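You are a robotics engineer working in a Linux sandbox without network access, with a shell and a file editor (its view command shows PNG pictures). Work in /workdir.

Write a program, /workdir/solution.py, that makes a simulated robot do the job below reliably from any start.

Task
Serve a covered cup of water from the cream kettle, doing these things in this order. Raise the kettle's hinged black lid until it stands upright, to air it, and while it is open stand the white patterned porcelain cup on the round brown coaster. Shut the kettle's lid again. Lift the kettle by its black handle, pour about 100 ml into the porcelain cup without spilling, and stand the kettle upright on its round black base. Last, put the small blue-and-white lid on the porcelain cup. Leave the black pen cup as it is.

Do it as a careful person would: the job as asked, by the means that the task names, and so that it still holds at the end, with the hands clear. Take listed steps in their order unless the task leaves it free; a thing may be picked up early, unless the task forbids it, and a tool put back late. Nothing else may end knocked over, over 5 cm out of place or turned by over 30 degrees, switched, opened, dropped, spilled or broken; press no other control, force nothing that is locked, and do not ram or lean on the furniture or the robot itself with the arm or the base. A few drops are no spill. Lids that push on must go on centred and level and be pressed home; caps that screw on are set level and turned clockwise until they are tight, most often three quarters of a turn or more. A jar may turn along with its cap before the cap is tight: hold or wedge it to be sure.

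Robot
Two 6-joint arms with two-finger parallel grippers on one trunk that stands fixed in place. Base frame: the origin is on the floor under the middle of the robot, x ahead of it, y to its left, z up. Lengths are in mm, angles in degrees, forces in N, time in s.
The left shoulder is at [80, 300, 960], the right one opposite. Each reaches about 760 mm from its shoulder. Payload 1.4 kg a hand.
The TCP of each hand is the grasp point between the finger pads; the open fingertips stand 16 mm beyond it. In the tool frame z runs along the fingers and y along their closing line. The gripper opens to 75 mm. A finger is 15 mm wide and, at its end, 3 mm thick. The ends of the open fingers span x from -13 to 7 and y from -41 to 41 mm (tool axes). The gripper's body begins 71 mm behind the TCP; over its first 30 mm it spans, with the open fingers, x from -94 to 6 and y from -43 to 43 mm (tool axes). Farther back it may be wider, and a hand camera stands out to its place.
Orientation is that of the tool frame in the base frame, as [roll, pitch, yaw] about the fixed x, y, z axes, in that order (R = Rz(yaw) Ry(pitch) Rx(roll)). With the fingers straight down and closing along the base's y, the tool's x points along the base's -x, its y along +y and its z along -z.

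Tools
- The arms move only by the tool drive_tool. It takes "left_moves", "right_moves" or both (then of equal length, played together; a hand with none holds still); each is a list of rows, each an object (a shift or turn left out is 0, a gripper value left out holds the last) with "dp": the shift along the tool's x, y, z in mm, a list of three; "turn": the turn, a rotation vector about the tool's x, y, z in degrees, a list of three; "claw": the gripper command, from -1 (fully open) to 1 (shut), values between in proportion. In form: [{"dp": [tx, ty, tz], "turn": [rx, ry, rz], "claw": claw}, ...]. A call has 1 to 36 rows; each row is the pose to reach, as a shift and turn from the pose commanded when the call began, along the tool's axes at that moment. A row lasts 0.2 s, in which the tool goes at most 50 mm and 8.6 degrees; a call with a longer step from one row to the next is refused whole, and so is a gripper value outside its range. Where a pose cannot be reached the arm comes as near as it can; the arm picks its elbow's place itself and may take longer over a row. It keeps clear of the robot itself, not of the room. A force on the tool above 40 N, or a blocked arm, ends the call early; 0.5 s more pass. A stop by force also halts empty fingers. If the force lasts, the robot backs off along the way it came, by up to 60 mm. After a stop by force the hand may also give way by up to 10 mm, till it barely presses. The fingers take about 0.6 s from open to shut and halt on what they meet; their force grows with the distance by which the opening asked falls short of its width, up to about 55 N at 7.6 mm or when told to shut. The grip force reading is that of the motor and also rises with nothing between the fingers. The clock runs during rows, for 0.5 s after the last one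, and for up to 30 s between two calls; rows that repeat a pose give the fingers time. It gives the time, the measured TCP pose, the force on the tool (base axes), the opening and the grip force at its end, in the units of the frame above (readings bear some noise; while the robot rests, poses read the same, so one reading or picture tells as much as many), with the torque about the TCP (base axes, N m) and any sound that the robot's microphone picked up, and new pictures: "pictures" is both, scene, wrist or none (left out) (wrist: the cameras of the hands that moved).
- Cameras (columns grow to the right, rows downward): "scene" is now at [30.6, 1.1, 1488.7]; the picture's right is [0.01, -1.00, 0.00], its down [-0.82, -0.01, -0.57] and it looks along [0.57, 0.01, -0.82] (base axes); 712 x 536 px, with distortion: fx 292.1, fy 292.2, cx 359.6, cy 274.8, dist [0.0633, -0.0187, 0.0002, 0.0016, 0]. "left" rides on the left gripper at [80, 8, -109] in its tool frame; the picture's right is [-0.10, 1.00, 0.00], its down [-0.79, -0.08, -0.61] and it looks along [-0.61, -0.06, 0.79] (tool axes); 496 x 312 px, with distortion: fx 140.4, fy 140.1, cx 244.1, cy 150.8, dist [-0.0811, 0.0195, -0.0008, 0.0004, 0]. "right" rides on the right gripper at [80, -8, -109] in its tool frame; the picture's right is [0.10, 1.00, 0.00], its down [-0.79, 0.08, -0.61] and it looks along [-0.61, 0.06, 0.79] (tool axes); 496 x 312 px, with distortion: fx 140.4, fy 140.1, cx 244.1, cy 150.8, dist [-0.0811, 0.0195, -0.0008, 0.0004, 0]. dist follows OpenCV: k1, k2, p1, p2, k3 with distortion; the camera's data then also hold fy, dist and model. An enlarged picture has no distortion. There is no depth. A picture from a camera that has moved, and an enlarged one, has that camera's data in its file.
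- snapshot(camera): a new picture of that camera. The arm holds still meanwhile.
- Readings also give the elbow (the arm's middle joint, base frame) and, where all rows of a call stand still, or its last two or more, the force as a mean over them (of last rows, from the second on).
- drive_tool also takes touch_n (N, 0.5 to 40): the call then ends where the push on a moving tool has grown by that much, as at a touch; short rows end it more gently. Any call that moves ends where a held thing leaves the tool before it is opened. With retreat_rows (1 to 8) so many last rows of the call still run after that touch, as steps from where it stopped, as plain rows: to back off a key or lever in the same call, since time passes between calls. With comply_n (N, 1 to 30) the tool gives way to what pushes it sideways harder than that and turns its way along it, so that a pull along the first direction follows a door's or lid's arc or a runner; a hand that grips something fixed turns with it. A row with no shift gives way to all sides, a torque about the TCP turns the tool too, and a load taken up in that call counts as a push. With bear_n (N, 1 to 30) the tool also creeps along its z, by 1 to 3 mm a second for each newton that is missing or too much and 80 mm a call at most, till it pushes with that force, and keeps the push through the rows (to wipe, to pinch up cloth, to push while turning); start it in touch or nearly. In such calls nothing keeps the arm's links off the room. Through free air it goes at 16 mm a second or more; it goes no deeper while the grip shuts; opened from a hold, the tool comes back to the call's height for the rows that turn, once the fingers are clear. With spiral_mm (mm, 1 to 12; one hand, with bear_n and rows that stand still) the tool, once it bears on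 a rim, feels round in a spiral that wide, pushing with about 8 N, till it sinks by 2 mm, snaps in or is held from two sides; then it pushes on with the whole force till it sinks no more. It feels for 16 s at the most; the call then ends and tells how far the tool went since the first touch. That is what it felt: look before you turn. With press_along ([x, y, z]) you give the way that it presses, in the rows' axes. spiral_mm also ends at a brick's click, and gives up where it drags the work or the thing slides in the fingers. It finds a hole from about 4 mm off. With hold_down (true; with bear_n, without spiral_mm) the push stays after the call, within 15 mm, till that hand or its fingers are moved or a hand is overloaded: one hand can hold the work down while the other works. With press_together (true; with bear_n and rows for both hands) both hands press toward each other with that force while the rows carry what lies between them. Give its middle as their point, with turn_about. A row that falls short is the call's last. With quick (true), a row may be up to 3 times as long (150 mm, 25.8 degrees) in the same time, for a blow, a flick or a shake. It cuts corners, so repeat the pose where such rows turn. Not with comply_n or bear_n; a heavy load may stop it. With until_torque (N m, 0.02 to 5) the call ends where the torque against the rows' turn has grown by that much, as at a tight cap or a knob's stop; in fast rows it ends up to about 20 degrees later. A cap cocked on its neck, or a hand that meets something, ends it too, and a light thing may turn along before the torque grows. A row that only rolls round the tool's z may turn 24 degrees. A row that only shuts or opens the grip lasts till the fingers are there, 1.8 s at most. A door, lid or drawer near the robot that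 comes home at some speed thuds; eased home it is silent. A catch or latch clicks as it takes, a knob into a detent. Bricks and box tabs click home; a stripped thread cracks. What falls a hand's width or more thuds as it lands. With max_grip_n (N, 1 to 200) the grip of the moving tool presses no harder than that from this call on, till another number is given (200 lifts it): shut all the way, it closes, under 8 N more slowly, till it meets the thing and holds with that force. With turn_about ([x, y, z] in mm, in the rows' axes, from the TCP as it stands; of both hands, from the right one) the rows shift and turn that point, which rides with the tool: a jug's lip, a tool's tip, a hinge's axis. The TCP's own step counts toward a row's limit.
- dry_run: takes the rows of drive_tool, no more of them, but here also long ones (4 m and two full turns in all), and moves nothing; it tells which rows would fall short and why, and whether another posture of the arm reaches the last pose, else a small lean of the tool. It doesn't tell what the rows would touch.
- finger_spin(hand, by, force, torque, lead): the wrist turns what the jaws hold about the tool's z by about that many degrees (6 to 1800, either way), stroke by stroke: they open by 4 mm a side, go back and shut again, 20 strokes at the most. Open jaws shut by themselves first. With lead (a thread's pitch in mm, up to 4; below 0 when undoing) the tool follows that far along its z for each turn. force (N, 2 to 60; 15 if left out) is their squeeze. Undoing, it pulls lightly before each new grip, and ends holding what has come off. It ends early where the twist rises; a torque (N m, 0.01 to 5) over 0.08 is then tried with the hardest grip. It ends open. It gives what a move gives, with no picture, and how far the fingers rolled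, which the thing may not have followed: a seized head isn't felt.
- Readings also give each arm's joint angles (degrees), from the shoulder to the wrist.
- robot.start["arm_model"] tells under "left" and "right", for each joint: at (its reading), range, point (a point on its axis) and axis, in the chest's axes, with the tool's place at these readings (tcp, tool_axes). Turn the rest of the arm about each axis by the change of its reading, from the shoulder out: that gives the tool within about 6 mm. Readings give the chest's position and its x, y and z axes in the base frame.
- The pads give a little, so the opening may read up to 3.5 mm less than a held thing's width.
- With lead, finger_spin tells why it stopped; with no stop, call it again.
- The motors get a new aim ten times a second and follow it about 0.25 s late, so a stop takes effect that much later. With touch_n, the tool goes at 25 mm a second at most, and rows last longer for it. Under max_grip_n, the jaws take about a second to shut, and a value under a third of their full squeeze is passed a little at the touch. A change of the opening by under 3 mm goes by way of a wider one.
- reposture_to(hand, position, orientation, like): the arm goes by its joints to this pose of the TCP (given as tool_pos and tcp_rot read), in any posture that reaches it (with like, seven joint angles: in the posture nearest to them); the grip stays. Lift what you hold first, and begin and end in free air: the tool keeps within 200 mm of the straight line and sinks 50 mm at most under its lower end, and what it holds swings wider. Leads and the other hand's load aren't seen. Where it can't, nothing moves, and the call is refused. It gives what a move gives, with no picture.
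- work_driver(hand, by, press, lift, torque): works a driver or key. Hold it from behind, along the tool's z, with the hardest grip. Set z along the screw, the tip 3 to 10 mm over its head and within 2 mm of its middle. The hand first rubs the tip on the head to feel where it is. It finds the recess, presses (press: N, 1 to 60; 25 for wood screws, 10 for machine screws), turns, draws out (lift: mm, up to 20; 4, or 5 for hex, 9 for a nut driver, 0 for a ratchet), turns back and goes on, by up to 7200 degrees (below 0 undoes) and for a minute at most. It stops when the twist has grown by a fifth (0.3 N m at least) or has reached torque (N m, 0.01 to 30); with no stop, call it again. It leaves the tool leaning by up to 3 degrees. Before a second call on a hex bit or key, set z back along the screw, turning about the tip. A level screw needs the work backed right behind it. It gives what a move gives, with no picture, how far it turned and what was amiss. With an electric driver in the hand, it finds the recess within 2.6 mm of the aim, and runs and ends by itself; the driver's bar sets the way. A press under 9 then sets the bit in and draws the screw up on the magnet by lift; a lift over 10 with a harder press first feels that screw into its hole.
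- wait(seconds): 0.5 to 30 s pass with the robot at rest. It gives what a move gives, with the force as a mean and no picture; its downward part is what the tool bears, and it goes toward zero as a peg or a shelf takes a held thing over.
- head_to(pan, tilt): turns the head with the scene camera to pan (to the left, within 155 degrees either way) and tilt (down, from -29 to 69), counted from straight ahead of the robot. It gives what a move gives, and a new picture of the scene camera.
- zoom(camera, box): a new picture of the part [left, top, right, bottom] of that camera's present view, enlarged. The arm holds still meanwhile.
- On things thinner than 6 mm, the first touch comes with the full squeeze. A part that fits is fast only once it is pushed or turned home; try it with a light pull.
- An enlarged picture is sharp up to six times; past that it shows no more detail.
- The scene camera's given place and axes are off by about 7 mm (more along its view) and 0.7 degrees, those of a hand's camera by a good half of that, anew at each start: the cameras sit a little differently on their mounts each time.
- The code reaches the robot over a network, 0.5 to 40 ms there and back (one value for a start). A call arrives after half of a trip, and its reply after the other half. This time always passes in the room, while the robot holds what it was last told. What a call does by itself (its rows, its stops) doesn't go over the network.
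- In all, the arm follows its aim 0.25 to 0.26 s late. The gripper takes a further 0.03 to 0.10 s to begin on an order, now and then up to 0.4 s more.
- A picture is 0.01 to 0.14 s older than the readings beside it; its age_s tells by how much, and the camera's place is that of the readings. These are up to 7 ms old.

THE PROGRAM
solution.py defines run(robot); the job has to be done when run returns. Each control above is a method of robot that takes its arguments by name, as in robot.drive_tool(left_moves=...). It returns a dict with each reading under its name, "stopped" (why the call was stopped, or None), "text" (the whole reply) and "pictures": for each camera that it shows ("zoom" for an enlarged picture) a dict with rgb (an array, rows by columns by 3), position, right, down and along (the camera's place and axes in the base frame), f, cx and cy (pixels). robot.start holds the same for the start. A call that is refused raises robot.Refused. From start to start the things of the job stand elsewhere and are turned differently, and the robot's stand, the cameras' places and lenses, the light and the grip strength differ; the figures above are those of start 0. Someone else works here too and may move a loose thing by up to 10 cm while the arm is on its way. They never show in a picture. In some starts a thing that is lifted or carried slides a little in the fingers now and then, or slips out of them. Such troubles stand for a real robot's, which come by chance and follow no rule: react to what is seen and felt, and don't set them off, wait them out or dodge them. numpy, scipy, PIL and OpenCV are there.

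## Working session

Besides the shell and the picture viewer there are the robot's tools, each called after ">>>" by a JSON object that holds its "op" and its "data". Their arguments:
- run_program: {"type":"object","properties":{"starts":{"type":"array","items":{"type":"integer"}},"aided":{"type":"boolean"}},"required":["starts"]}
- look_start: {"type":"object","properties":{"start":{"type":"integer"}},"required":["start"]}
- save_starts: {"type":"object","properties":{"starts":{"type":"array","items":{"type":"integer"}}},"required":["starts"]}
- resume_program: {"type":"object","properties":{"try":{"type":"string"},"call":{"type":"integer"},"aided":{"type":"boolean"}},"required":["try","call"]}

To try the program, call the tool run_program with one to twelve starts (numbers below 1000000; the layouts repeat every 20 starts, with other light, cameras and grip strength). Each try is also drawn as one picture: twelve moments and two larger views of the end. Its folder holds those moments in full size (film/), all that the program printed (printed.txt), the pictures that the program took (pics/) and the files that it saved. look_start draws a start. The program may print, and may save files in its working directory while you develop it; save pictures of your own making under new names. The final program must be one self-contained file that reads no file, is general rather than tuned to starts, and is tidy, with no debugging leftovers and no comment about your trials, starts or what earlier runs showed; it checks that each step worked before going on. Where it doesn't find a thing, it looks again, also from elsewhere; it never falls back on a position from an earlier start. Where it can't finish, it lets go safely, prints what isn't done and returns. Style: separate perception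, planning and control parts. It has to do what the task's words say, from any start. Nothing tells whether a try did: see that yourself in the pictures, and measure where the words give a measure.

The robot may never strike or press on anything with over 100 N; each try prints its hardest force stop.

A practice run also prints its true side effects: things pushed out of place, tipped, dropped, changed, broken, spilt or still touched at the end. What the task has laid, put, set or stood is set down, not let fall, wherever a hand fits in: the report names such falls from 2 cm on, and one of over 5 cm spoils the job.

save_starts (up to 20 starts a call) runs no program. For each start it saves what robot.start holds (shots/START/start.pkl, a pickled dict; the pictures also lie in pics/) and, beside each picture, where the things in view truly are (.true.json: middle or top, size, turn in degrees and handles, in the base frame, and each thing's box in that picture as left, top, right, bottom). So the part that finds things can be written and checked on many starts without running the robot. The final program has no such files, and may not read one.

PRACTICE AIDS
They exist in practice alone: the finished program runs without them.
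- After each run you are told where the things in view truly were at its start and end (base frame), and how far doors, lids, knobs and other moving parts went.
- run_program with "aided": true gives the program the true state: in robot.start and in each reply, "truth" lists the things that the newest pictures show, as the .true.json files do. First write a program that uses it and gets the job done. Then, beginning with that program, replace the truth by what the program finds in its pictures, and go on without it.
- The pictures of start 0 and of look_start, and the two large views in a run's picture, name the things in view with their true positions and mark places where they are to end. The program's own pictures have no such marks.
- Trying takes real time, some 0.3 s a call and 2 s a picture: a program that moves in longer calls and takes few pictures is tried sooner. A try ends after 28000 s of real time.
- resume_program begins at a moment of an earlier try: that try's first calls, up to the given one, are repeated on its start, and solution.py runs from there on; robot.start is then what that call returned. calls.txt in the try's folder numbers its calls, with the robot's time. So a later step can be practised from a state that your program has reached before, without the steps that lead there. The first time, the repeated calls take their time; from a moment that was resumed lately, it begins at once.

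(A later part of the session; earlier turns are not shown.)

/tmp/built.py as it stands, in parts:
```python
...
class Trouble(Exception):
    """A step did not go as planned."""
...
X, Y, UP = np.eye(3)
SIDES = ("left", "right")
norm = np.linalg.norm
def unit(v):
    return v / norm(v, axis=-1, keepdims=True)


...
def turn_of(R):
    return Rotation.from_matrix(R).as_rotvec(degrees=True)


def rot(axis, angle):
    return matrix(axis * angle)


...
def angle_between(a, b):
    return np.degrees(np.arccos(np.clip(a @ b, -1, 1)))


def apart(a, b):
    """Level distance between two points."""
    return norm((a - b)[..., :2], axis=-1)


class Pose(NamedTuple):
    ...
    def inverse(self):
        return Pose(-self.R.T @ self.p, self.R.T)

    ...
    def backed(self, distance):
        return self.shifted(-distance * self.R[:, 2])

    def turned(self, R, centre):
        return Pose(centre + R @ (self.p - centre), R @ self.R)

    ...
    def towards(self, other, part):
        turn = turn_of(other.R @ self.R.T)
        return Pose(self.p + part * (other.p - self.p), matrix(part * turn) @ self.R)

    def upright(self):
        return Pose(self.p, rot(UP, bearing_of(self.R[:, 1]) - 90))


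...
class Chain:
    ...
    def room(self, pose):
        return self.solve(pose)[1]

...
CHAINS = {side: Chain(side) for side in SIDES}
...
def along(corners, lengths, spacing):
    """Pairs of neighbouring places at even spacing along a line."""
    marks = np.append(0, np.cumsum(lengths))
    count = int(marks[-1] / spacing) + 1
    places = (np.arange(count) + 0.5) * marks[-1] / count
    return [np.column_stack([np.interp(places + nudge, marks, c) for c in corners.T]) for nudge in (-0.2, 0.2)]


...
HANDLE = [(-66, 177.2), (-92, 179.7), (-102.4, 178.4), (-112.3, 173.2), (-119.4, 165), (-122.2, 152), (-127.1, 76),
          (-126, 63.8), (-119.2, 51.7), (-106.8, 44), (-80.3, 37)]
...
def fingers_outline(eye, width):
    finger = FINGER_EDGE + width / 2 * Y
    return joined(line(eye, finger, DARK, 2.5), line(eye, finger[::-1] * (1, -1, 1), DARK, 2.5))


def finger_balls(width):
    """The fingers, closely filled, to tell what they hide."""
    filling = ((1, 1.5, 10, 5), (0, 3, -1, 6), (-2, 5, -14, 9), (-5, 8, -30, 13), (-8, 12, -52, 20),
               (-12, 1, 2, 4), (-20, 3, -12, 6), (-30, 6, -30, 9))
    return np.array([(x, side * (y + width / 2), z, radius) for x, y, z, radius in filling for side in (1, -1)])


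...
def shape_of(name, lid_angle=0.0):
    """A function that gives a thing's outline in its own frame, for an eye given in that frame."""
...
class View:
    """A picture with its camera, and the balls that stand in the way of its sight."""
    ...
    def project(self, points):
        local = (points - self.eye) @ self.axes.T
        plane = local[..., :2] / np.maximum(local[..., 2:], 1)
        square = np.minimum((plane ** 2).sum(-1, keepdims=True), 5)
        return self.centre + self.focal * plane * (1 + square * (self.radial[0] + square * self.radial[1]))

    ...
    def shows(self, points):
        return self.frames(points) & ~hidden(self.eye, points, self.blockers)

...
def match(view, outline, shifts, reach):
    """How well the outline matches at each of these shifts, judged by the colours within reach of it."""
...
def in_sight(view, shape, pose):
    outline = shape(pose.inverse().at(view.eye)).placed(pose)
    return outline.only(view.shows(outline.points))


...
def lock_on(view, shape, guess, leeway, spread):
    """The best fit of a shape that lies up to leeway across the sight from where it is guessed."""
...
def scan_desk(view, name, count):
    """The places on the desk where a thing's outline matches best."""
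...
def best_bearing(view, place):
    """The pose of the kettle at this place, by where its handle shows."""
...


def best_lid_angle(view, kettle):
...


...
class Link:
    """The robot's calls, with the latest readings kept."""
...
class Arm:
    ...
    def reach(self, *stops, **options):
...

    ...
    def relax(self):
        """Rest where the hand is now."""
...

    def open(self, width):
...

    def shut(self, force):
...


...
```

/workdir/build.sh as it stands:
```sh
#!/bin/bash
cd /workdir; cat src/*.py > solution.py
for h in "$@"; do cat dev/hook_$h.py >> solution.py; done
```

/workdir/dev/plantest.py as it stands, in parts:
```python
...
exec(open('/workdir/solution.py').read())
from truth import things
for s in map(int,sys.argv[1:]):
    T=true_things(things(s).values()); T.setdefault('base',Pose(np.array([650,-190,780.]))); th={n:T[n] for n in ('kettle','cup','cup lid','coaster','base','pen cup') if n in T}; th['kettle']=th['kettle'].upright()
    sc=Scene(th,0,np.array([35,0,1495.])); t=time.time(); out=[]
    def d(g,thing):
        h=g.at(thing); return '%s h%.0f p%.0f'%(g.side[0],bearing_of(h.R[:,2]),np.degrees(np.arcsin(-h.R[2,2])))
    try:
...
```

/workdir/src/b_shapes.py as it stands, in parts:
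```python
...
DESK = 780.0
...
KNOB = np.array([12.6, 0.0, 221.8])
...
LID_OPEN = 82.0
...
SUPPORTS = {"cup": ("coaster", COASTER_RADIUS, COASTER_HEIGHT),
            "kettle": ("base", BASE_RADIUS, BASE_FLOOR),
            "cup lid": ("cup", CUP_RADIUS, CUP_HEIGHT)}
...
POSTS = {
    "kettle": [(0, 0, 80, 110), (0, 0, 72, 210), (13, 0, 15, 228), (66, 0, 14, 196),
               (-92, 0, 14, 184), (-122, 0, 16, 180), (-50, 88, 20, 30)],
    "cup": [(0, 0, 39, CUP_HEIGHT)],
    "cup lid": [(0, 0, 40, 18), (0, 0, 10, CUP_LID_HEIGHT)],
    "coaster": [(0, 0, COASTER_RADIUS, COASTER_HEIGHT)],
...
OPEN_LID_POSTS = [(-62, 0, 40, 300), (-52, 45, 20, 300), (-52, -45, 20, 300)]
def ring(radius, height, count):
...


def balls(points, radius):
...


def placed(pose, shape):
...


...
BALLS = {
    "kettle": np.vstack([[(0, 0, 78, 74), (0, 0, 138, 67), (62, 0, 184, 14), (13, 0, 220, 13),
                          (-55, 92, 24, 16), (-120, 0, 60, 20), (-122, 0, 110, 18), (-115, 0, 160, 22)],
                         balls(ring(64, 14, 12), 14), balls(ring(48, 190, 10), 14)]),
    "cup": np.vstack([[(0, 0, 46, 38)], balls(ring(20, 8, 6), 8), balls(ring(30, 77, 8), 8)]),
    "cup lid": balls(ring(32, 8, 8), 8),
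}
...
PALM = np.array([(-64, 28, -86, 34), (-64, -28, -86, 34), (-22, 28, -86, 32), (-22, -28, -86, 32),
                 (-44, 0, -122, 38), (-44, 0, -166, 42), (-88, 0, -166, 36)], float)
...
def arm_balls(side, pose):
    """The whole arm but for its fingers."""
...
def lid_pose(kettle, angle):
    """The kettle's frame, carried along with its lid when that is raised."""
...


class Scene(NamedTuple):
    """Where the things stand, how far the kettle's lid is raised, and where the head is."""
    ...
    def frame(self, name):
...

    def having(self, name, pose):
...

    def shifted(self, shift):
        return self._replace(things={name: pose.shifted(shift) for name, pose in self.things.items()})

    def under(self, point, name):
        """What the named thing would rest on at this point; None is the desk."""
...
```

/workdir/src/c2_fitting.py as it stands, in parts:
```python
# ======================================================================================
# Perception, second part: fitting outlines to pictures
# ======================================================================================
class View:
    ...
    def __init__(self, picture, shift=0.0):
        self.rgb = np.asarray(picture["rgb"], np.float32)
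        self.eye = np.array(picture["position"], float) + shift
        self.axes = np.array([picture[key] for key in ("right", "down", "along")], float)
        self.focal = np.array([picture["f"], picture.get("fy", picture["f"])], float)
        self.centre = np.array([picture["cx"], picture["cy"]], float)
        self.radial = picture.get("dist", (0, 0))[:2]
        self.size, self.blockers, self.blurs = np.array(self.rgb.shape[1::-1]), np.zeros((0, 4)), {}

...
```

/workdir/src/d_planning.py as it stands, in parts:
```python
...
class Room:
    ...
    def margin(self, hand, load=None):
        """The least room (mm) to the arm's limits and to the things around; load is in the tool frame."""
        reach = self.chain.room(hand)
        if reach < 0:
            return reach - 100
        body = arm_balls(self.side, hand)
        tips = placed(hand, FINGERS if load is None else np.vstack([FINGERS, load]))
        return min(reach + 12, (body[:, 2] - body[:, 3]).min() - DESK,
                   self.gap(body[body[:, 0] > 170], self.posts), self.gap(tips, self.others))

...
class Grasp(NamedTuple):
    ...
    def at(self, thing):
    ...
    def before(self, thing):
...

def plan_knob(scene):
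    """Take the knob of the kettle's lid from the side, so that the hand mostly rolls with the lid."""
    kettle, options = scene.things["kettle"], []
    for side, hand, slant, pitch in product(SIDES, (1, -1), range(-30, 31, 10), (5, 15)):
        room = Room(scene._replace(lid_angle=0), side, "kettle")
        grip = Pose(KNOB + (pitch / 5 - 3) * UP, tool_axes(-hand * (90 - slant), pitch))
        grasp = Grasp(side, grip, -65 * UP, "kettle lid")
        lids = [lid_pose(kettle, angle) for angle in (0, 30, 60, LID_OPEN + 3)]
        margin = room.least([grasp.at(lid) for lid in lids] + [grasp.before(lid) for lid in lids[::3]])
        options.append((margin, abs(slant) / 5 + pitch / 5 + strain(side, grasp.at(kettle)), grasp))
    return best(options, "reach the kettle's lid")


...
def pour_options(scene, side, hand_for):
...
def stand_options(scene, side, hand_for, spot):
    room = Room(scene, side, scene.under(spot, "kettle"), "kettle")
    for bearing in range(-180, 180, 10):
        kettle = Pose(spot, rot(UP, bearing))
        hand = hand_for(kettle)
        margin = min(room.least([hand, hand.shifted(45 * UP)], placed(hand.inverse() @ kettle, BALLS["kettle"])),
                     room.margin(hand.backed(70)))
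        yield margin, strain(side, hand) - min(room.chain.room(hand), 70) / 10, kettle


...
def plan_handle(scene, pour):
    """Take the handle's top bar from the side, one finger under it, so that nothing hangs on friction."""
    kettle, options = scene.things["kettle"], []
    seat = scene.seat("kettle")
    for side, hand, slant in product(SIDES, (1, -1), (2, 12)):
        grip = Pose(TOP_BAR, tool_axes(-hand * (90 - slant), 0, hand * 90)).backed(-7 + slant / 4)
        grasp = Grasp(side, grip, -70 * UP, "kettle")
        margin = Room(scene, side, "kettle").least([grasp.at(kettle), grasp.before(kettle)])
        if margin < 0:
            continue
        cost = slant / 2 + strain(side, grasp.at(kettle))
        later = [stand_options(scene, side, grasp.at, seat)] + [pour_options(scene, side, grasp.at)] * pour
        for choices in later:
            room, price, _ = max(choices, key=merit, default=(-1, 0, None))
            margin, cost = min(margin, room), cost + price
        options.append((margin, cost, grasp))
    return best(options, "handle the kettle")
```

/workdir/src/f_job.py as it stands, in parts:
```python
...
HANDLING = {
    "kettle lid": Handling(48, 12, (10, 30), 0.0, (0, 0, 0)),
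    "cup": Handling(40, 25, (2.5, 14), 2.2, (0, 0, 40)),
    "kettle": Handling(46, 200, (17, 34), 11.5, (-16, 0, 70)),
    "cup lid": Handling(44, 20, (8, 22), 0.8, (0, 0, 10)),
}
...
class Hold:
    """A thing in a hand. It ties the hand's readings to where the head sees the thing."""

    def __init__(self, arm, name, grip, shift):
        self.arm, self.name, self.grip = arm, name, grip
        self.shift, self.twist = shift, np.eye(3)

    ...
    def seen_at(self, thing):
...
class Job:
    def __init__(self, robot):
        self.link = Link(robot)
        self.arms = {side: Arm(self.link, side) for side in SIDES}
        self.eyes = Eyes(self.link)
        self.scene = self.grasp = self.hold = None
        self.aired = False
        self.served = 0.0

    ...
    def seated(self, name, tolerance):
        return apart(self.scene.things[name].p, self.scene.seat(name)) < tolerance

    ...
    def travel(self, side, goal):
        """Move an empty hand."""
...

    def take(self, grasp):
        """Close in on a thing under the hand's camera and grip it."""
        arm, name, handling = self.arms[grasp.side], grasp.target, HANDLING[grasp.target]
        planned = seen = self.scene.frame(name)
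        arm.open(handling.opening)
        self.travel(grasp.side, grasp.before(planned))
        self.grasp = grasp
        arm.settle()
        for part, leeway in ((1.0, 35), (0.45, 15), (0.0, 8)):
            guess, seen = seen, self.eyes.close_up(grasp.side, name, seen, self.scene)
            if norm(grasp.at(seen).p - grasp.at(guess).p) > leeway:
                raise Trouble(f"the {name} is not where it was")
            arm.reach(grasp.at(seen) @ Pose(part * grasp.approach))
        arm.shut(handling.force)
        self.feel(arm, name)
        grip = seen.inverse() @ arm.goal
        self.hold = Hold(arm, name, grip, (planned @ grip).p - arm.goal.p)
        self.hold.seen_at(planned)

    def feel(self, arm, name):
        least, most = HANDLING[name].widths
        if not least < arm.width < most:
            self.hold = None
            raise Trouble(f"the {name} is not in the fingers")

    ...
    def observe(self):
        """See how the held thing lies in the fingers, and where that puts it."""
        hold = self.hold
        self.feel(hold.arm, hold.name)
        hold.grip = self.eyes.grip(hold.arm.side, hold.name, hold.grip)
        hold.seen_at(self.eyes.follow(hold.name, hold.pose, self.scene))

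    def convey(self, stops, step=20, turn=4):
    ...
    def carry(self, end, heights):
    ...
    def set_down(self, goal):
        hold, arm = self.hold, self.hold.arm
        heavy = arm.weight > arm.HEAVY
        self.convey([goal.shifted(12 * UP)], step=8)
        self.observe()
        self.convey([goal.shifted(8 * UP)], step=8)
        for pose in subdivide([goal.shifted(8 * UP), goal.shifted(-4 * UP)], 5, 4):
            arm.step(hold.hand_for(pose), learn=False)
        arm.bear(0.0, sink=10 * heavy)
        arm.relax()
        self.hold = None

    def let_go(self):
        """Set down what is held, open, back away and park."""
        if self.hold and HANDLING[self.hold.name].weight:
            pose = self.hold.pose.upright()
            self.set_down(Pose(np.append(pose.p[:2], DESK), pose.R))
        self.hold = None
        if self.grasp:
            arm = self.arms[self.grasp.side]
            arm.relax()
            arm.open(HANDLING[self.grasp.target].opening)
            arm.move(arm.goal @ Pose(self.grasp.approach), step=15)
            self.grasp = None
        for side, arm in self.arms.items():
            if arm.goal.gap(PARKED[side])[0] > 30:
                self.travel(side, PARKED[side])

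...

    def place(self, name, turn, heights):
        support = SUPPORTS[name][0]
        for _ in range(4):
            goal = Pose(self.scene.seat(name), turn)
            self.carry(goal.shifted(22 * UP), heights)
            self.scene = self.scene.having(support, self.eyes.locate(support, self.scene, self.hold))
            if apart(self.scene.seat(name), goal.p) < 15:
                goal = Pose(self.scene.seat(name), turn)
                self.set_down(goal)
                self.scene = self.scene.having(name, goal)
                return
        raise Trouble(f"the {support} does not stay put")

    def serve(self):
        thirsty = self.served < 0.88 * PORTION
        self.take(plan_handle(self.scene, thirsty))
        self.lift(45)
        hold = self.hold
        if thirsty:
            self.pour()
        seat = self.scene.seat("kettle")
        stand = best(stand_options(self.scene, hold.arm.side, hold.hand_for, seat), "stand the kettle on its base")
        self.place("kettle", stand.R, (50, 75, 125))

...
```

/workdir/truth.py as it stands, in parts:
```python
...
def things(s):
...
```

```bash
cd /workdir && cat > src/c3_eyes.py <<'E'
# ======================================================================================
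# Perception, third part: what the job asks of the cameras
# ======================================================================================

SURE = {"kettle": 0.42, "cup": 0.5, "cup lid": 0.6, "coaster": 0.6, "base": 0.55, "pen cup": 0.5}  # least scores
FIXED = 0.01  # a spread that leaves no freedom


def hull(name, pose, lid_angle=0.0):
    """Points that enclose a thing."""
    posts = POSTS[name] + (OPEN_LID_POSTS if name == "kettle" and lid_angle > 10 else [])
    return pose.at(np.vstack([ring(radius, z, 8) + (x, y, 0) for x, y, radius, top in posts for z in (0, top)]))


def spread_of(name, shift, turn):
    return (shift, shift, shift, turn, turn, turn if name == "kettle" else FIXED)


class Eyes:
    """The head's camera gives the scene. A hand's camera gives things as that hand's readings would have them."""

    def __init__(self, link):
        self.link = link
        self.pictures = dict(link.reading["pictures"])
        self.starts = {side: link.hand(side) for side in SIDES}
        self.shifts = {camera: np.zeros(3) for camera in self.pictures}  # the errors found in their places

    def turn_head(self, pan, tilt):
        self.pictures["scene"] = self.link.call("head_to", pan=pan, tilt=tilt)["pictures"]["scene"]

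    def look(self, camera, points, border):
        """An enlarged view of these points, with a border in mm."""
        plain, shift = View(self.pictures[camera]), self.shifts[camera]
        seen = np.vstack([points + sign * border * axis for axis in np.eye(3) for sign in (1, -1)])
        if camera != "scene":
            hand = self.link.hand(camera)
            seen, shift = (self.starts[camera] @ hand.inverse()).at(seen), hand.R @ shift
        pixels = plain.project(seen)
        low = np.clip(pixels.min(0), 0, plain.size - 30)
        box = [int(value) for value in (*low, *np.clip(pixels.max(0), low + 30, plain.size))]
        view = View(self.link.call("zoom", camera=camera, box=box)["pictures"]["zoom"], shift)
        view.blockers = np.vstack([self.robot_balls(side, camera) for side in SIDES])
        return view

    def robot_balls(self, side, camera):
        hand = self.link.hand(side)
        fingers = placed(hand, finger_balls(self.link.width(side)))
        return np.vstack([fingers, placed(hand, PALM[2:4]) if side == camera else arm_balls(side, hand)])

    @staticmethod
    def block(view, things, but):
        view.blockers = np.vstack([view.blockers] + [placed(pose, BALLS[name]) for name, pose in things.items()
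                                                     if name in BALLS and name != but])
        return view

    def calibrate(self, side):
        """Find how a hand's camera sits on its mount, from the fingers in its picture."""
        hand, width = self.link.hand(side), self.link.width(side)
        view = self.look(side, hand.at(finger_balls(width)[:8, :3]), 16)
        view.blockers = view.blockers[:0]
        fit = lock_on(view, lambda eye: fingers_outline(eye, width), hand, 9, (4, 4, 4, FIXED, FIXED, FIXED))
        if fit.score > 0.4:
            self.shifts[side] = self.shifts[side] - hand.inverse().at(fit.pose.p)
        return fit.score > 0.4

    # ---- the scene

    def confirm(self, name, guess, scene):
        """The scene with this thing as the head sees it near the guess, or None if it isn't there."""
        view = self.block(self.look("scene", hull(name, guess, LID_OPEN), 30), scene.things, name)
        spread = (25, 25, 10, 0.7, 0.7, 10 if name == "kettle" else FIXED)
        fit = lock_on(view, shape_of(name, scene.lid_angle), guess, 21, spread)
        if name == "kettle":
            scene = scene._replace(lid_angle=best_lid_angle(view, fit.pose))
            fit = refine(view, shape_of(name, scene.lid_angle), fit.pose, guess, spread, (4, 2.5, 2))
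        return scene.having(name, fit.pose.upright()) if fit.score > SURE[name] and fit.count > 20 else None

    def candidates(self, name, scene, view):
        self.block(view, scene.things, name)
        guesses = [best_bearing(view, place) if name == "kettle" else Pose(place) for place in scan_desk(view, name, 5)]
        spread = (20, 20, 8, 0.7, 0.7, 8 if name == "kettle" else FIXED)
        fits = [refine(view, shape_of(name, scene.lid_angle), guess, guess, spread, (8, 5, 4, 3)) for guess in guesses]
        return [fit.pose.upright() for fit in sorted(fits, key=lambda fit: -fit.score)[:3] if fit.score > 0.4]

    def find(self, name, scene):
        """The scene with this thing where it was, or else wherever it is on the desk; None if it isn't seen."""
        found = self.confirm(name, scene.things[name], scene) if name in scene.things else None
        if found is None:
            view = self.look("scene", np.array(list(product((420, 950), (-520, 520), [DESK]))), 60)
            for guess in self.candidates(name, scene, view):
                found = found or self.confirm(name, guess, scene)
        return found

    def survey(self, scene):
        """All that the head finds. What it misses is left out."""
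        if scene is None:
            self.turn_head(0, 48)
        known = scene or Scene({}, 0.0, np.array(self.pictures["scene"]["position"], float))
        for name in SURE:
            known = self.find(name, known) or known.without(name)
        if scene is None and known.things:
            error = np.median([pose.p[2] - DESK for pose in known.things.values()]) * UP
            self.shifts["scene"], known = self.shifts["scene"] - error, known.shifted(-error)
        return known

    # ---- things near a hand

    def close_up(self, side, name, guess, leeway, lid_angle=0.0, others=None):
        """A standing thing, as a hand's camera sees it near the guess."""
        view = self.block(self.look(side, hull(name, guess, lid_angle), leeway), others or {}, name)
        fit = lock_on(view, shape_of(name, lid_angle), guess, leeway, spread_of(name, leeway, 3))
        if fit.score < 0.8 * SURE[name]:
            raise Trouble(f"the {side} hand's camera does not find the {name}")
        return fit.pose

    def grip(self, side, name, grip):
        """The hand's pose in the frame of what it holds."""
        hand = self.link.hand(side)
        guess = hand @ grip.inverse()
        view = self.look(side, hull(name, guess), 30)
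        fit = refine(view, shape_of(name), guess, guess, spread_of(name, 4, 3), (5, 3, 2, 2))
        if fit.score < SURE[name]:
            guesses = [hand @ other.inverse() for other in slipped_grips(name, grip)]
            scores = [match(view, in_sight(view, shape_of(name), pose), np.zeros((1, 3)), 4)[0] for pose in guesses]
            fit = max([fit] + [lock_on(view, shape_of(name), guesses[k], 9, spread_of(name, 8, 8))
                               for k in np.argsort(scores)[-3:]], key=lambda other: other.score)
        if fit.score < 0.7 * SURE[name]:
            raise Trouble(f"the {name} is not seen in the hand")
        return fit.pose.inverse() @ hand

    def follow(self, name, guess, scene):
        """A held thing as the head sees it. The guess stands where too little of it shows."""
        view = self.block(self.look("scene", hull(name, guess), 25), scene.things, name)
        fit = lock_on(view, shape_of(name), guess, 18, spread_of(name, 10, 3))
        return fit.pose if fit.score > 0.9 * SURE[name] and fit.count > 45 else guess

    def water(self, camera, cup):
        self.look(camera, hull("cup", cup), 8 if camera == "scene" else 40)
        return 0.0


def slipped_grips(name, grip):
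    """Where the hand may be on a thing that has slid in its fingers."""
    if name != "kettle":
        return [grip.turned(rot(grip.R[:, 1], turn), grip.p).backed(back)
                for turn, back in product(range(-40, 41, 10), (0, 6))]
    bar = np.array([(x, 0, z) for x, z in HANDLE[:6]], float)
    points = sum(along(bar, norm(np.diff(bar, axis=0), axis=1), 7)) / 2
    nearest = points[apart(points, grip.p).argmin()]
    now = np.degrees(np.arctan2(-abs(grip.R[0, 1]), abs(grip.R[2, 1])))
    grips = []
    for point, (dx, _, dz) in zip(points, np.gradient(points, axis=0)):
        slope = np.degrees(np.arctan2(dz, -dx))
        grips += [grip.turned(rot(Y, slope - now + extra), grip.p).shifted(point - nearest) for extra in (-12, 0, 12)]
    return grips


E
python3 - <<'E'
s=open('/workdir/src/b_shapes.py').read()
s=s.replace('''    def shifted(self, shift):
        return self._replace(things={name: pose.shifted''','''    def without(self, name):
        return self._replace(things={other: pose for other, pose in self.things.items() if other != name})

    def shifted(self, shift):
        return self._replace(things={name: pose.shifted''')
s=s.replace('''"cup lid": balls(ring(32, 8, 8), 8),''','''"cup lid": np.vstack([[(0, 0, 16, 16)], balls(ring(31, 9, 14), 9), balls(ring(19, 11, 8), 9)]),''')
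open('/workdir/src/b_shapes.py','w').write(s)

s=open('/workdir/src/d_planning.py').read()
s=s.replace("return min(reach + 12, ","return min(3 + reach / 1.5, ")
s=s.replace('''Grasp(side, grip, -65 * UP, "kettle lid")''','''Grasp(side, grip, 15 * grip.R[2] - 75 * UP, "kettle lid")''')
s=s.replace('''Grasp(side, grip, -70 * UP, "kettle")''','''Grasp(side, grip, -85 * UP, "kettle")''')
s=s.replace("room.margin(hand.backed(70))","room.margin(hand.backed(85))")
s=s.replace('''    seat = scene.seat("kettle")
''','')
s=s.replace('''        later = [stand_options(scene, side, grasp.at, seat)] + [pour_options(scene, side, grasp.at)] * pour
''','''        later = [pour_options(scene, side, grasp.at)] if pour else []
        later += [stand_options(scene, side, grasp.at, scene.seat("kettle"))] if "base" in scene.things else []
''')
open('/workdir/src/d_planning.py','w').write(s)

s=open('/workdir/src/f_job.py').read()
a=s.index('    def take(self'); b=s.index('    def feel(')
s=s[:a]+'''    def take(self, grasp):
        """Close in on a thing under the hand's camera and grip it."""
        arm, name, handling = self.arms[grasp.side], grasp.target, HANDLING[grasp.target]
        whole = "kettle" if name == "kettle lid" else name
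        planned, seen = self.scene.frame(name), self.scene
        arm.open(handling.opening)
        self.travel(grasp.side, grasp.before(planned))
        self.grasp, self.origin = grasp, planned
        for part, leeway in ((0.6, 36), (0.25, 12), (0.0, 9)):
            pose = self.eyes.close_up(grasp.side, whole, seen.things[whole], leeway, seen.lid_angle)
            seen = seen.having(whole, pose)
            arm.reach(within_reach(grasp, planned, seen.frame(name)) @ Pose(part * grasp.approach))
        arm.shut(handling.force)
        self.feel(arm, name)
        self.hold = Hold(arm, name, seen.frame(name).inverse() @ arm.goal)
        self.hold.seen_at(planned)

'''+s[b:]
s=s.replace('''    def __init__(self, arm, name, grip, shift):
        self.arm, self.name, self.grip = arm, name, grip
        self.shift, self.twist = shift, np.eye(3)''','''    def __init__(self, arm, name, grip):
        self.arm, self.name, self.grip = arm, name, grip
        self.shift, self.twist = np.zeros(3), np.eye(3)''')
s=s.replace("self.scene = self.grasp = self.hold = None","self.scene = self.grasp = self.hold = self.origin = None")
s=s.replace('''raise Trouble(f"the {name} is not in the fingers")''','''raise Trouble(f"the {name} is not in the fingers, which are {arm.width:.0f} mm apart")''')
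a=s.index('    def place(self'); b=s.index('    def serve(')
s=s[:a]+'''    def place(self, name, turn, heights):
        support = SUPPORTS[name][0]
        for _ in range(4):
            goal = Pose(self.scene.seat(name), turn)
            self.carry(goal.shifted(25 * UP), heights)
            if name == "cup lid":
                break
            self.scene = self.eyes.find(support, self.scene.having(name, self.hold.pose)) or self.scene
            if apart(self.scene.seat(name), goal.p) < 15:
                break
        self.set_down(Pose(self.scene.seat(name), turn))

'''+s[b:]
s=s.replace('''        hold.seen_at(self.eyes.follow(hold.name, hold.pose, self.scene))
''','''        if hold.name == "cup lid" and self.scene.under(hold.pose.p, hold.name):
            lid, cup = hold.arm.pose @ hold.grip.inverse(), self.scene.things["cup"]
            seen = self.eyes.close_up(hold.arm.side, "cup", lid @ hold.pose.inverse() @ cup, 21, others={hold.name: lid})
            hold.seen_at(cup @ seen.inverse() @ lid)
        else:
            hold.seen_at(self.eyes.follow(hold.name, hold.pose, self.scene))
''')
s=s.replace('''        arm.relax()
        self.hold = None
''','''        arm.relax()
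        self.scene, self.hold = self.scene.having(hold.name, goal), None
''')
s=s.replace('''            pose = self.hold.pose.upright()
            self.set_down(Pose(np.append(pose.p[:2], DESK), pose.R))
''','''            self.carry(self.origin.shifted(25 * UP), (25, 50, 75, 125))
            self.set_down(self.origin)
''')
s=s.replace('''        seat = self.scene.seat("kettle")
''','''        self.scene = self.eyes.find("base", self.scene.having("kettle", hold.pose)) or self.scene
        seat = self.scene.seat("kettle")
''')
s=s.replace('''        return apart(self.scene.things[name].p, self.scene.seat(name)) < tolerance''','''        support = self.scene.under(self.scene.things[name].p, name)
        return support is not None and apart(self.scene.things[name].p, self.scene.seat(name)) < tolerance''')
open('/workdir/src/f_job.py','w').write(s)

s=open('/workdir/src/d_planning.py').read()
s=s.replace('''def plan_knob(scene):''','''def within_reach(grasp, planned, seen):
    """The hand at the grasp on the thing as it is seen; turned as seen too, as far as the arm allows."""
    aligned = grasp.at(seen)
    plain = Pose(aligned.p, grasp.at(planned).R)
    hands = [aligned.towards(plain, part) for part in (0, 0.5, 1)]
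    hands += [plain.turned(rot(unit(np.cross(plain.R[:, 2], UP)), rise), plain.p) for rise in (3, 6)]
    return max(hands, key=lambda hand: min(CHAINS[grasp.side].room(hand), 8))


def plan_knob(scene):''')
open('/workdir/src/d_planning.py','w').write(s)
E
cat > dev/hook_log.py <<'E'


# ---------------------------------------------------------------- dev: records what the eyes saw
import pickle,time as _time
np.set_printoptions(precision=1, suppress=True, linewidth=200)
LOGF=open('log.txt','w')
def say(*a): print(*a,file=LOGF,flush=True)
TNAME={'cup':'porcelain cup','base':'kettle base'}
KPTS={('kettle','centre'):(-31,0,98),('kettle','handles'):(-125,0,113),('kettle lid','pivot'):(-62,0,199),('kettle switch','pivot'):(-36,63,22)}
def true_things(truth):
    T={t['name']:t for t in truth}; out={}; a=[];b=[]; pts=dict(KPTS)
    if 'kettle lid' in T:
        out['angle']=T['kettle lid']['now']
        pts[('kettle lid','handles')]=lid_pose(Pose(np.zeros(3)),out['angle']).at(KNOB)
    for (n,k),v in pts.items():
        if n in T and k in T[n]: a.append(v); b.append(np.ravel(T[n][k]))
    if len(a)>=3:
        a=np.array(a,float); b=np.array(b,float)
        R=Rotation.align_vectors(b-b.mean(0),a-a.mean(0))[0].as_matrix()
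        out['kettle']=Pose(b.mean(0)-R@a.mean(0),R)
    for n,h in (('cup',42.5),('cup lid',16),('coaster',4),('pen cup',56)):
        t=T.get(TNAME.get(n,n))
        if t: out[n]=Pose(np.array(t['centre'])-h*UP); out[n+' tilt']=t.get('tilt',0)
    if 'kettle base' in T:
        t=T['kettle base']; out['base']=Pose(np.append(t.get('top',t.get('centre'))[:2],780.))
    return out
def plain(v):
    if isinstance(v,Pose): return ('Pose',v.p,v.R)
    if isinstance(v,Scene): return ('Scene',plain(v.things),v.lid_angle,v.eye)
    if isinstance(v,dict): return {k:plain(x) for k,x in v.items()}
    if isinstance(v,list): return [plain(x) for x in v]
    return v
TRUTH={}; PICS=[]; FITS=[]; COUNT=[0,0]
_call=Link.call
def call(s,name,**kw):
    r=_call(s,name,**kw); COUNT[1]+=1
    if 'truth' in r: TRUTH.update(true_things(r['truth']))
    if name=='zoom': PICS.append(r['pictures']['zoom'])
    elif name!='head_to':
        side=kw.get('hand') or ('left' if 'left_moves' in kw else 'right')
        ex=[l for l in r['text'].split('\n') if not l.startswith(('t:','left_','right_','chest','head','left joints','right joints','stops so')) and l.strip()]
        say('    #%d'%COUNT[1],r['t'],name[:4],side[0],np.array(r[side+'_tool_pos']),'F',np.array(r[side+'_contact_force']),'w',r[side+'_width'],r['stopped'] or '',ex or '')
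    return r
Link.call=call
_refine=refine
def refine(*a,**k):
    f=_refine(*a,**k); FITS.append(f); return f
def wrap(method):
    inner=getattr(Eyes,method)
    def outer(s,*a,**k):
        n0=len(PICS); del FITS[:]; res=err=None; t=_time.process_time()
        try: res=inner(s,*a,**k)
        except Trouble as e: err=e
        t=_time.process_time()-t; COUNT[0]+=1
        pics=[{q:(cv2.imencode('.png',v)[1] if q=='rgb' else v) for q,v in p.items()} for p in PICS[n0:]]; del PICS[:]
        rd={q:v for q,v in s.link.reading.items() if q not in('pictures','truth','text')}
        pickle.dump(dict(kind=method,pics=pics,truth=plain(TRUTH),reading=rd,args=plain(list(a)),kw=plain(k),res=plain(res),shifts=dict(s.shifts)),open('d%03d_%s.pkl'%(COUNT[0],method),'wb'))
        f=(FITS[-1] if method=='confirm' and a[0]=='kettle' else max(FITS,key=lambda f:f.score)) if FITS else None
        out=['d%03d'%COUNT[0],rd['t'],method]+[x for x in a if isinstance(x,str)]+(['%.2f/%d'%(f.score,f.count)] if f else [])
        name=a[0] if method in('confirm','follow') else a[1] if method in('close_up','grip') else None
        if method=='confirm':
            out+=['at',f.pose.p]+(['NO'] if res is None else ['lid %.0f'%res.lid_angle] if name=='kettle' else [])
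        if method in('confirm','follow') and name in TRUTH: out+=['err',f.pose.p-TRUTH[name].p]+([turn_of(f.pose.R@TRUTH[name].R.T)] if name=='kettle' else [])
        if method=='follow': out+=['moved',f.pose.p-a[1].p,'tilt %.1f'%angle_between(f.pose.R[:,2],UP),'IGNORED' if res is a[1] else '']
        if method=='close_up':
            H=s.link.hand(a[0]); out+=['moved',f.pose.at(a[2].inverse().at(H.p))-H.p,turn_of(f.pose.R@a[2].R.T)]
        if method=='grip' and res: out+=['tcp',res.p,'turn',turn_of(res.R@a[2].R.T),'w',s.link.width(a[0])]
        if method=='calibrate': out+=[s.shifts[a[0]]]
        if method=='water':
            if FAKE and 'kettle' in TRUTH:
                tilt=angle_between(TRUTH['kettle'].R[:,2],UP); res=s.ml=max(getattr(s,'ml',0),(tilt-79.5)*19); out+=['tilt %.1f'%tilt]
            out+=[res]
        say(*out,'%.1fs'%t,err or '')
        if err: raise err
        return res
    setattr(Eyes,method,outer)
FAKE=False
for _m in ('calibrate','confirm','close_up','grip','follow','water'): wrap(_m)
_print=print
def print(*a,**k):
    _print(*a,**k)
    if 'file' not in k: _print('>>>',*a,file=LOGF,flush=True)
E
echo "FAKE=True" > dev/hook_fake.py
./build.sh log fake; sed -i "s/'coaster','base','pen cup') if n in T}/'coaster','base','pen cup') if n in T}/; s/np.degrees(np.arcsin(-h.R\[2,2\])))/np.degrees(np.arcsin(-h.R[2,2])))+' R%.0f'%CHAINS[g.side].room(h)/" dev/plantest.py; cd /tmp && sed -i "s/^from truth import things/import os; os.chdir('\/workdir')\nfrom truth import things/" /workdir/dev/plantest.py && python3 /workdir/dev/plantest.py $(seq 0 19)
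```

```text
0 knob r h20 p5 R3 | cup r h2 p30 R40>r h25 p30 R115 | z23 | handle r h12 p-0 R56 | b130 v1.0 | z50 | stand b70 | z52 | lid r h1 p55 R132>r h25 p55 R92 | z44 1s
1 knob l h0 p5 R107 | cup r h2 p25 R60>r h17 p25 R107 | z23 | handle r h2 p-0 R56 | b130 v1.0 | z50 | stand b90 | z52 | lid r h1 p55 R102>r h17 p55 R90 | z44 1s
2 knob r h20 p5 R3 | cup r h2 p35 R63>r h18 p35 R114 | z23 | handle r h12 p-0 R56 | b80 v1.0 | z125 | stand b70 | z125 | lid r h2 p55 R132>r h18 p55 R110 | z44 2s
3 knob l h0 p15 R127 | cup l h-25 p42 R51>l h-18 p42 R101 | z23 | handle l h12 p-0 R56 | b40 v0.0 | z125 | watch [ 45.1 -81.4 321.6] | stand b40 | z52 | lid l h-35 p55 R83>l h-18 p55 R131 | z44 2s
4 knob l h0 p15 R114 | cup r h12 p50 R55>r h29 p50 R79 | z23 | handle r h12 p-0 R56 | b130 v1.0 | z50 | stand b90 | z52 | lid r h19 p45 R107>r h29 p45 R95 | z44 1s
5 knob l h0 p15 R99 | cup r h6 p35 R59>r h24 p35 R137 | z23 | handle r h12 p-0 R56 | b130 v1.0 | z50 | stand b90 | z52 | lid r h11 p55 R131>r h24 p55 R72 | z44 1s
6 knob l h0 p15 R81 | cup r h33 p35 R70>r h35 p35 R101 | z23 | handle l h12 p-0 R56 | b40 v0.0 | z50 | watch [ 36.7 -85.7 321.6] | stand b40 | z52 | lid r h24 p45 R132>r h35 p45 R59 | z44 2s
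7 knob l h0 p15 R81 | cup r h33 p25 R33>r h44 p25 R75 | z23 | handle l h12 p-0 R56 | b30 v0.0 | z50 | watch [  8.8 -98.  324.7] | stand b40 | z52 | lid l h-37 p45 R63>l h-17 p45 R137 | z44 2s
8 knob l h0 p15 R131 | cup l h-28 p42 R64>l h-16 p42 R109 | z23 | handle l h2 p-0 R35 | b40 v0.0 | z125 | watch [ 39.2 -91.5 297.1] | stand b50 | z52 | lid l h-34 p68 R67>l h-16 p68 R84 | z44 2s
9 knob r h20 p5 R3 | cup r h3 p25 R54>r h22 p25 R107 | z23 | handle r h12 p-0 R56 | b90 v1.0 | z50 | stand b70 | z52 | lid r h5 p55 R130>r h22 p55 R91 | z44 1s
10 knob l h0 p15 R99 | cup r h6 p30 R58>r h21 p30 R120 | z23 | handle r h2 p-0 R56 | b130 v1.0 | z50 | stand b90 | z52 | lid r h6 p55 R139>r h21 p55 R84 | z44 1s
11 knob r h20 p5 R3 | cup r h3 p42 R57>r h26 p42 R138 | z23 | handle r h12 p-0 R56 | b100 v1.0 | z75 | stand b70 | z75 | lid r h12 p55 R134>r h26 p55 R77 | z44 1s
12 knob r h1 p15 R118 | cup r h3 p60 R134>r h11 p60 R73 | z23 | handle l h-1 p-0 R41 | b-150 v1.0 | z50 | stand b-90 | z52 | lid r h-14 p68 R71>r h11 p68 R101 | z44 1s
13 knob r h20 p5 R3 | cup r h3 p25 R57>r h22 p25 R105 | z23 | handle r h12 p-0 R56 | b90 v1.0 | z50 | stand b70 | z52 | lid r h4 p55 R138>r h22 p55 R93 | z44 1s
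14 knob r h20 p5 R3 | cup r h18 p25 R31>r h21 p25 R98 | z23 | handle r h12 p-0 R56 | b90 v1.0 | z75 | stand b70 | z52 | lid r h3 p55 R120>r h21 p55 R105 | z44 1s
15 knob r h0 p15 R89 | cup r h-7 p50 R86>r h8 p50 R91 | z23 | handle r h2 p-0 R42 | b80 v1.0 | z125 | stand b60 | z52 | lid r h-13 p68 R121>r h8 p68 R97 | z44 2s
16 knob r h20 p5 R3 | cup r h19 p50 R57>r h20 p50 R113 | z23 | handle r h12 p-0 R56 | b80 v1.0 | z125 | stand b70 | z125 | lid r h22 p55 R145>r h20 p55 R84 | z55 2s
17 knob l h0 p15 R123 | cup r h15 p42 R71>r h33 p42 R87 | z23 | handle r h12 p-0 R28 | b130 v1.0 | z50 | stand b80 | z52 | lid r h21 p45 R104>r h33 p45 R71 | z44 1s
18 knob r h20 p5 R3 | cup r h1 p25 R45>r h22 p25 R103 | z23 | handle r h12 p-0 R56 | b80 v1.0 | z50 | stand b70 | z75 | lid r h2 p55 R115>r h22 p55 R97 | z44 1s
19 knob l h0 p15 R99 | cup r h5 p30 R61>r h24 p30 R127 | z23 | handle r h12 p-0 R56 | b130 v1.0 | z50 | stand b90 | z52 | lid r h8 p55 R109>r h24 p55 R72 | z44 1s
```

```bash
cd /workdir && ls && wc -l src/*.py dev/*.py && cat build.sh
```

```text
build.sh
dev
pics
runs
shots
solution.py
src
start0
truth.py
   177 src/a_geometry.py
   124 src/b_shapes.py
   146 src/c1_outlines.py
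   175 src/c2_fitting.py
   157 src/c3_eyes.py
   277 src/d_planning.py
   164 src/e_control.py
   266 src/f_job.py
    26 dev/cam.py
    42 dev/data.py
    33 dev/dims.py
     1 dev/hook_fake.py
    82 dev/hook_log.py
   107 dev/hook_truth.py
    46 dev/kin.py
    44 dev/kin2.py
    13 dev/mont.py
    88 dev/mot.py
   107 dev/mot2.py
    25 dev/plantest.py
  2100 total
#!/bin/bash
cd /workdir; cat src/*.py > solution.py
for h in "$@"; do cat dev/hook_$h.py >> solution.py; done
```

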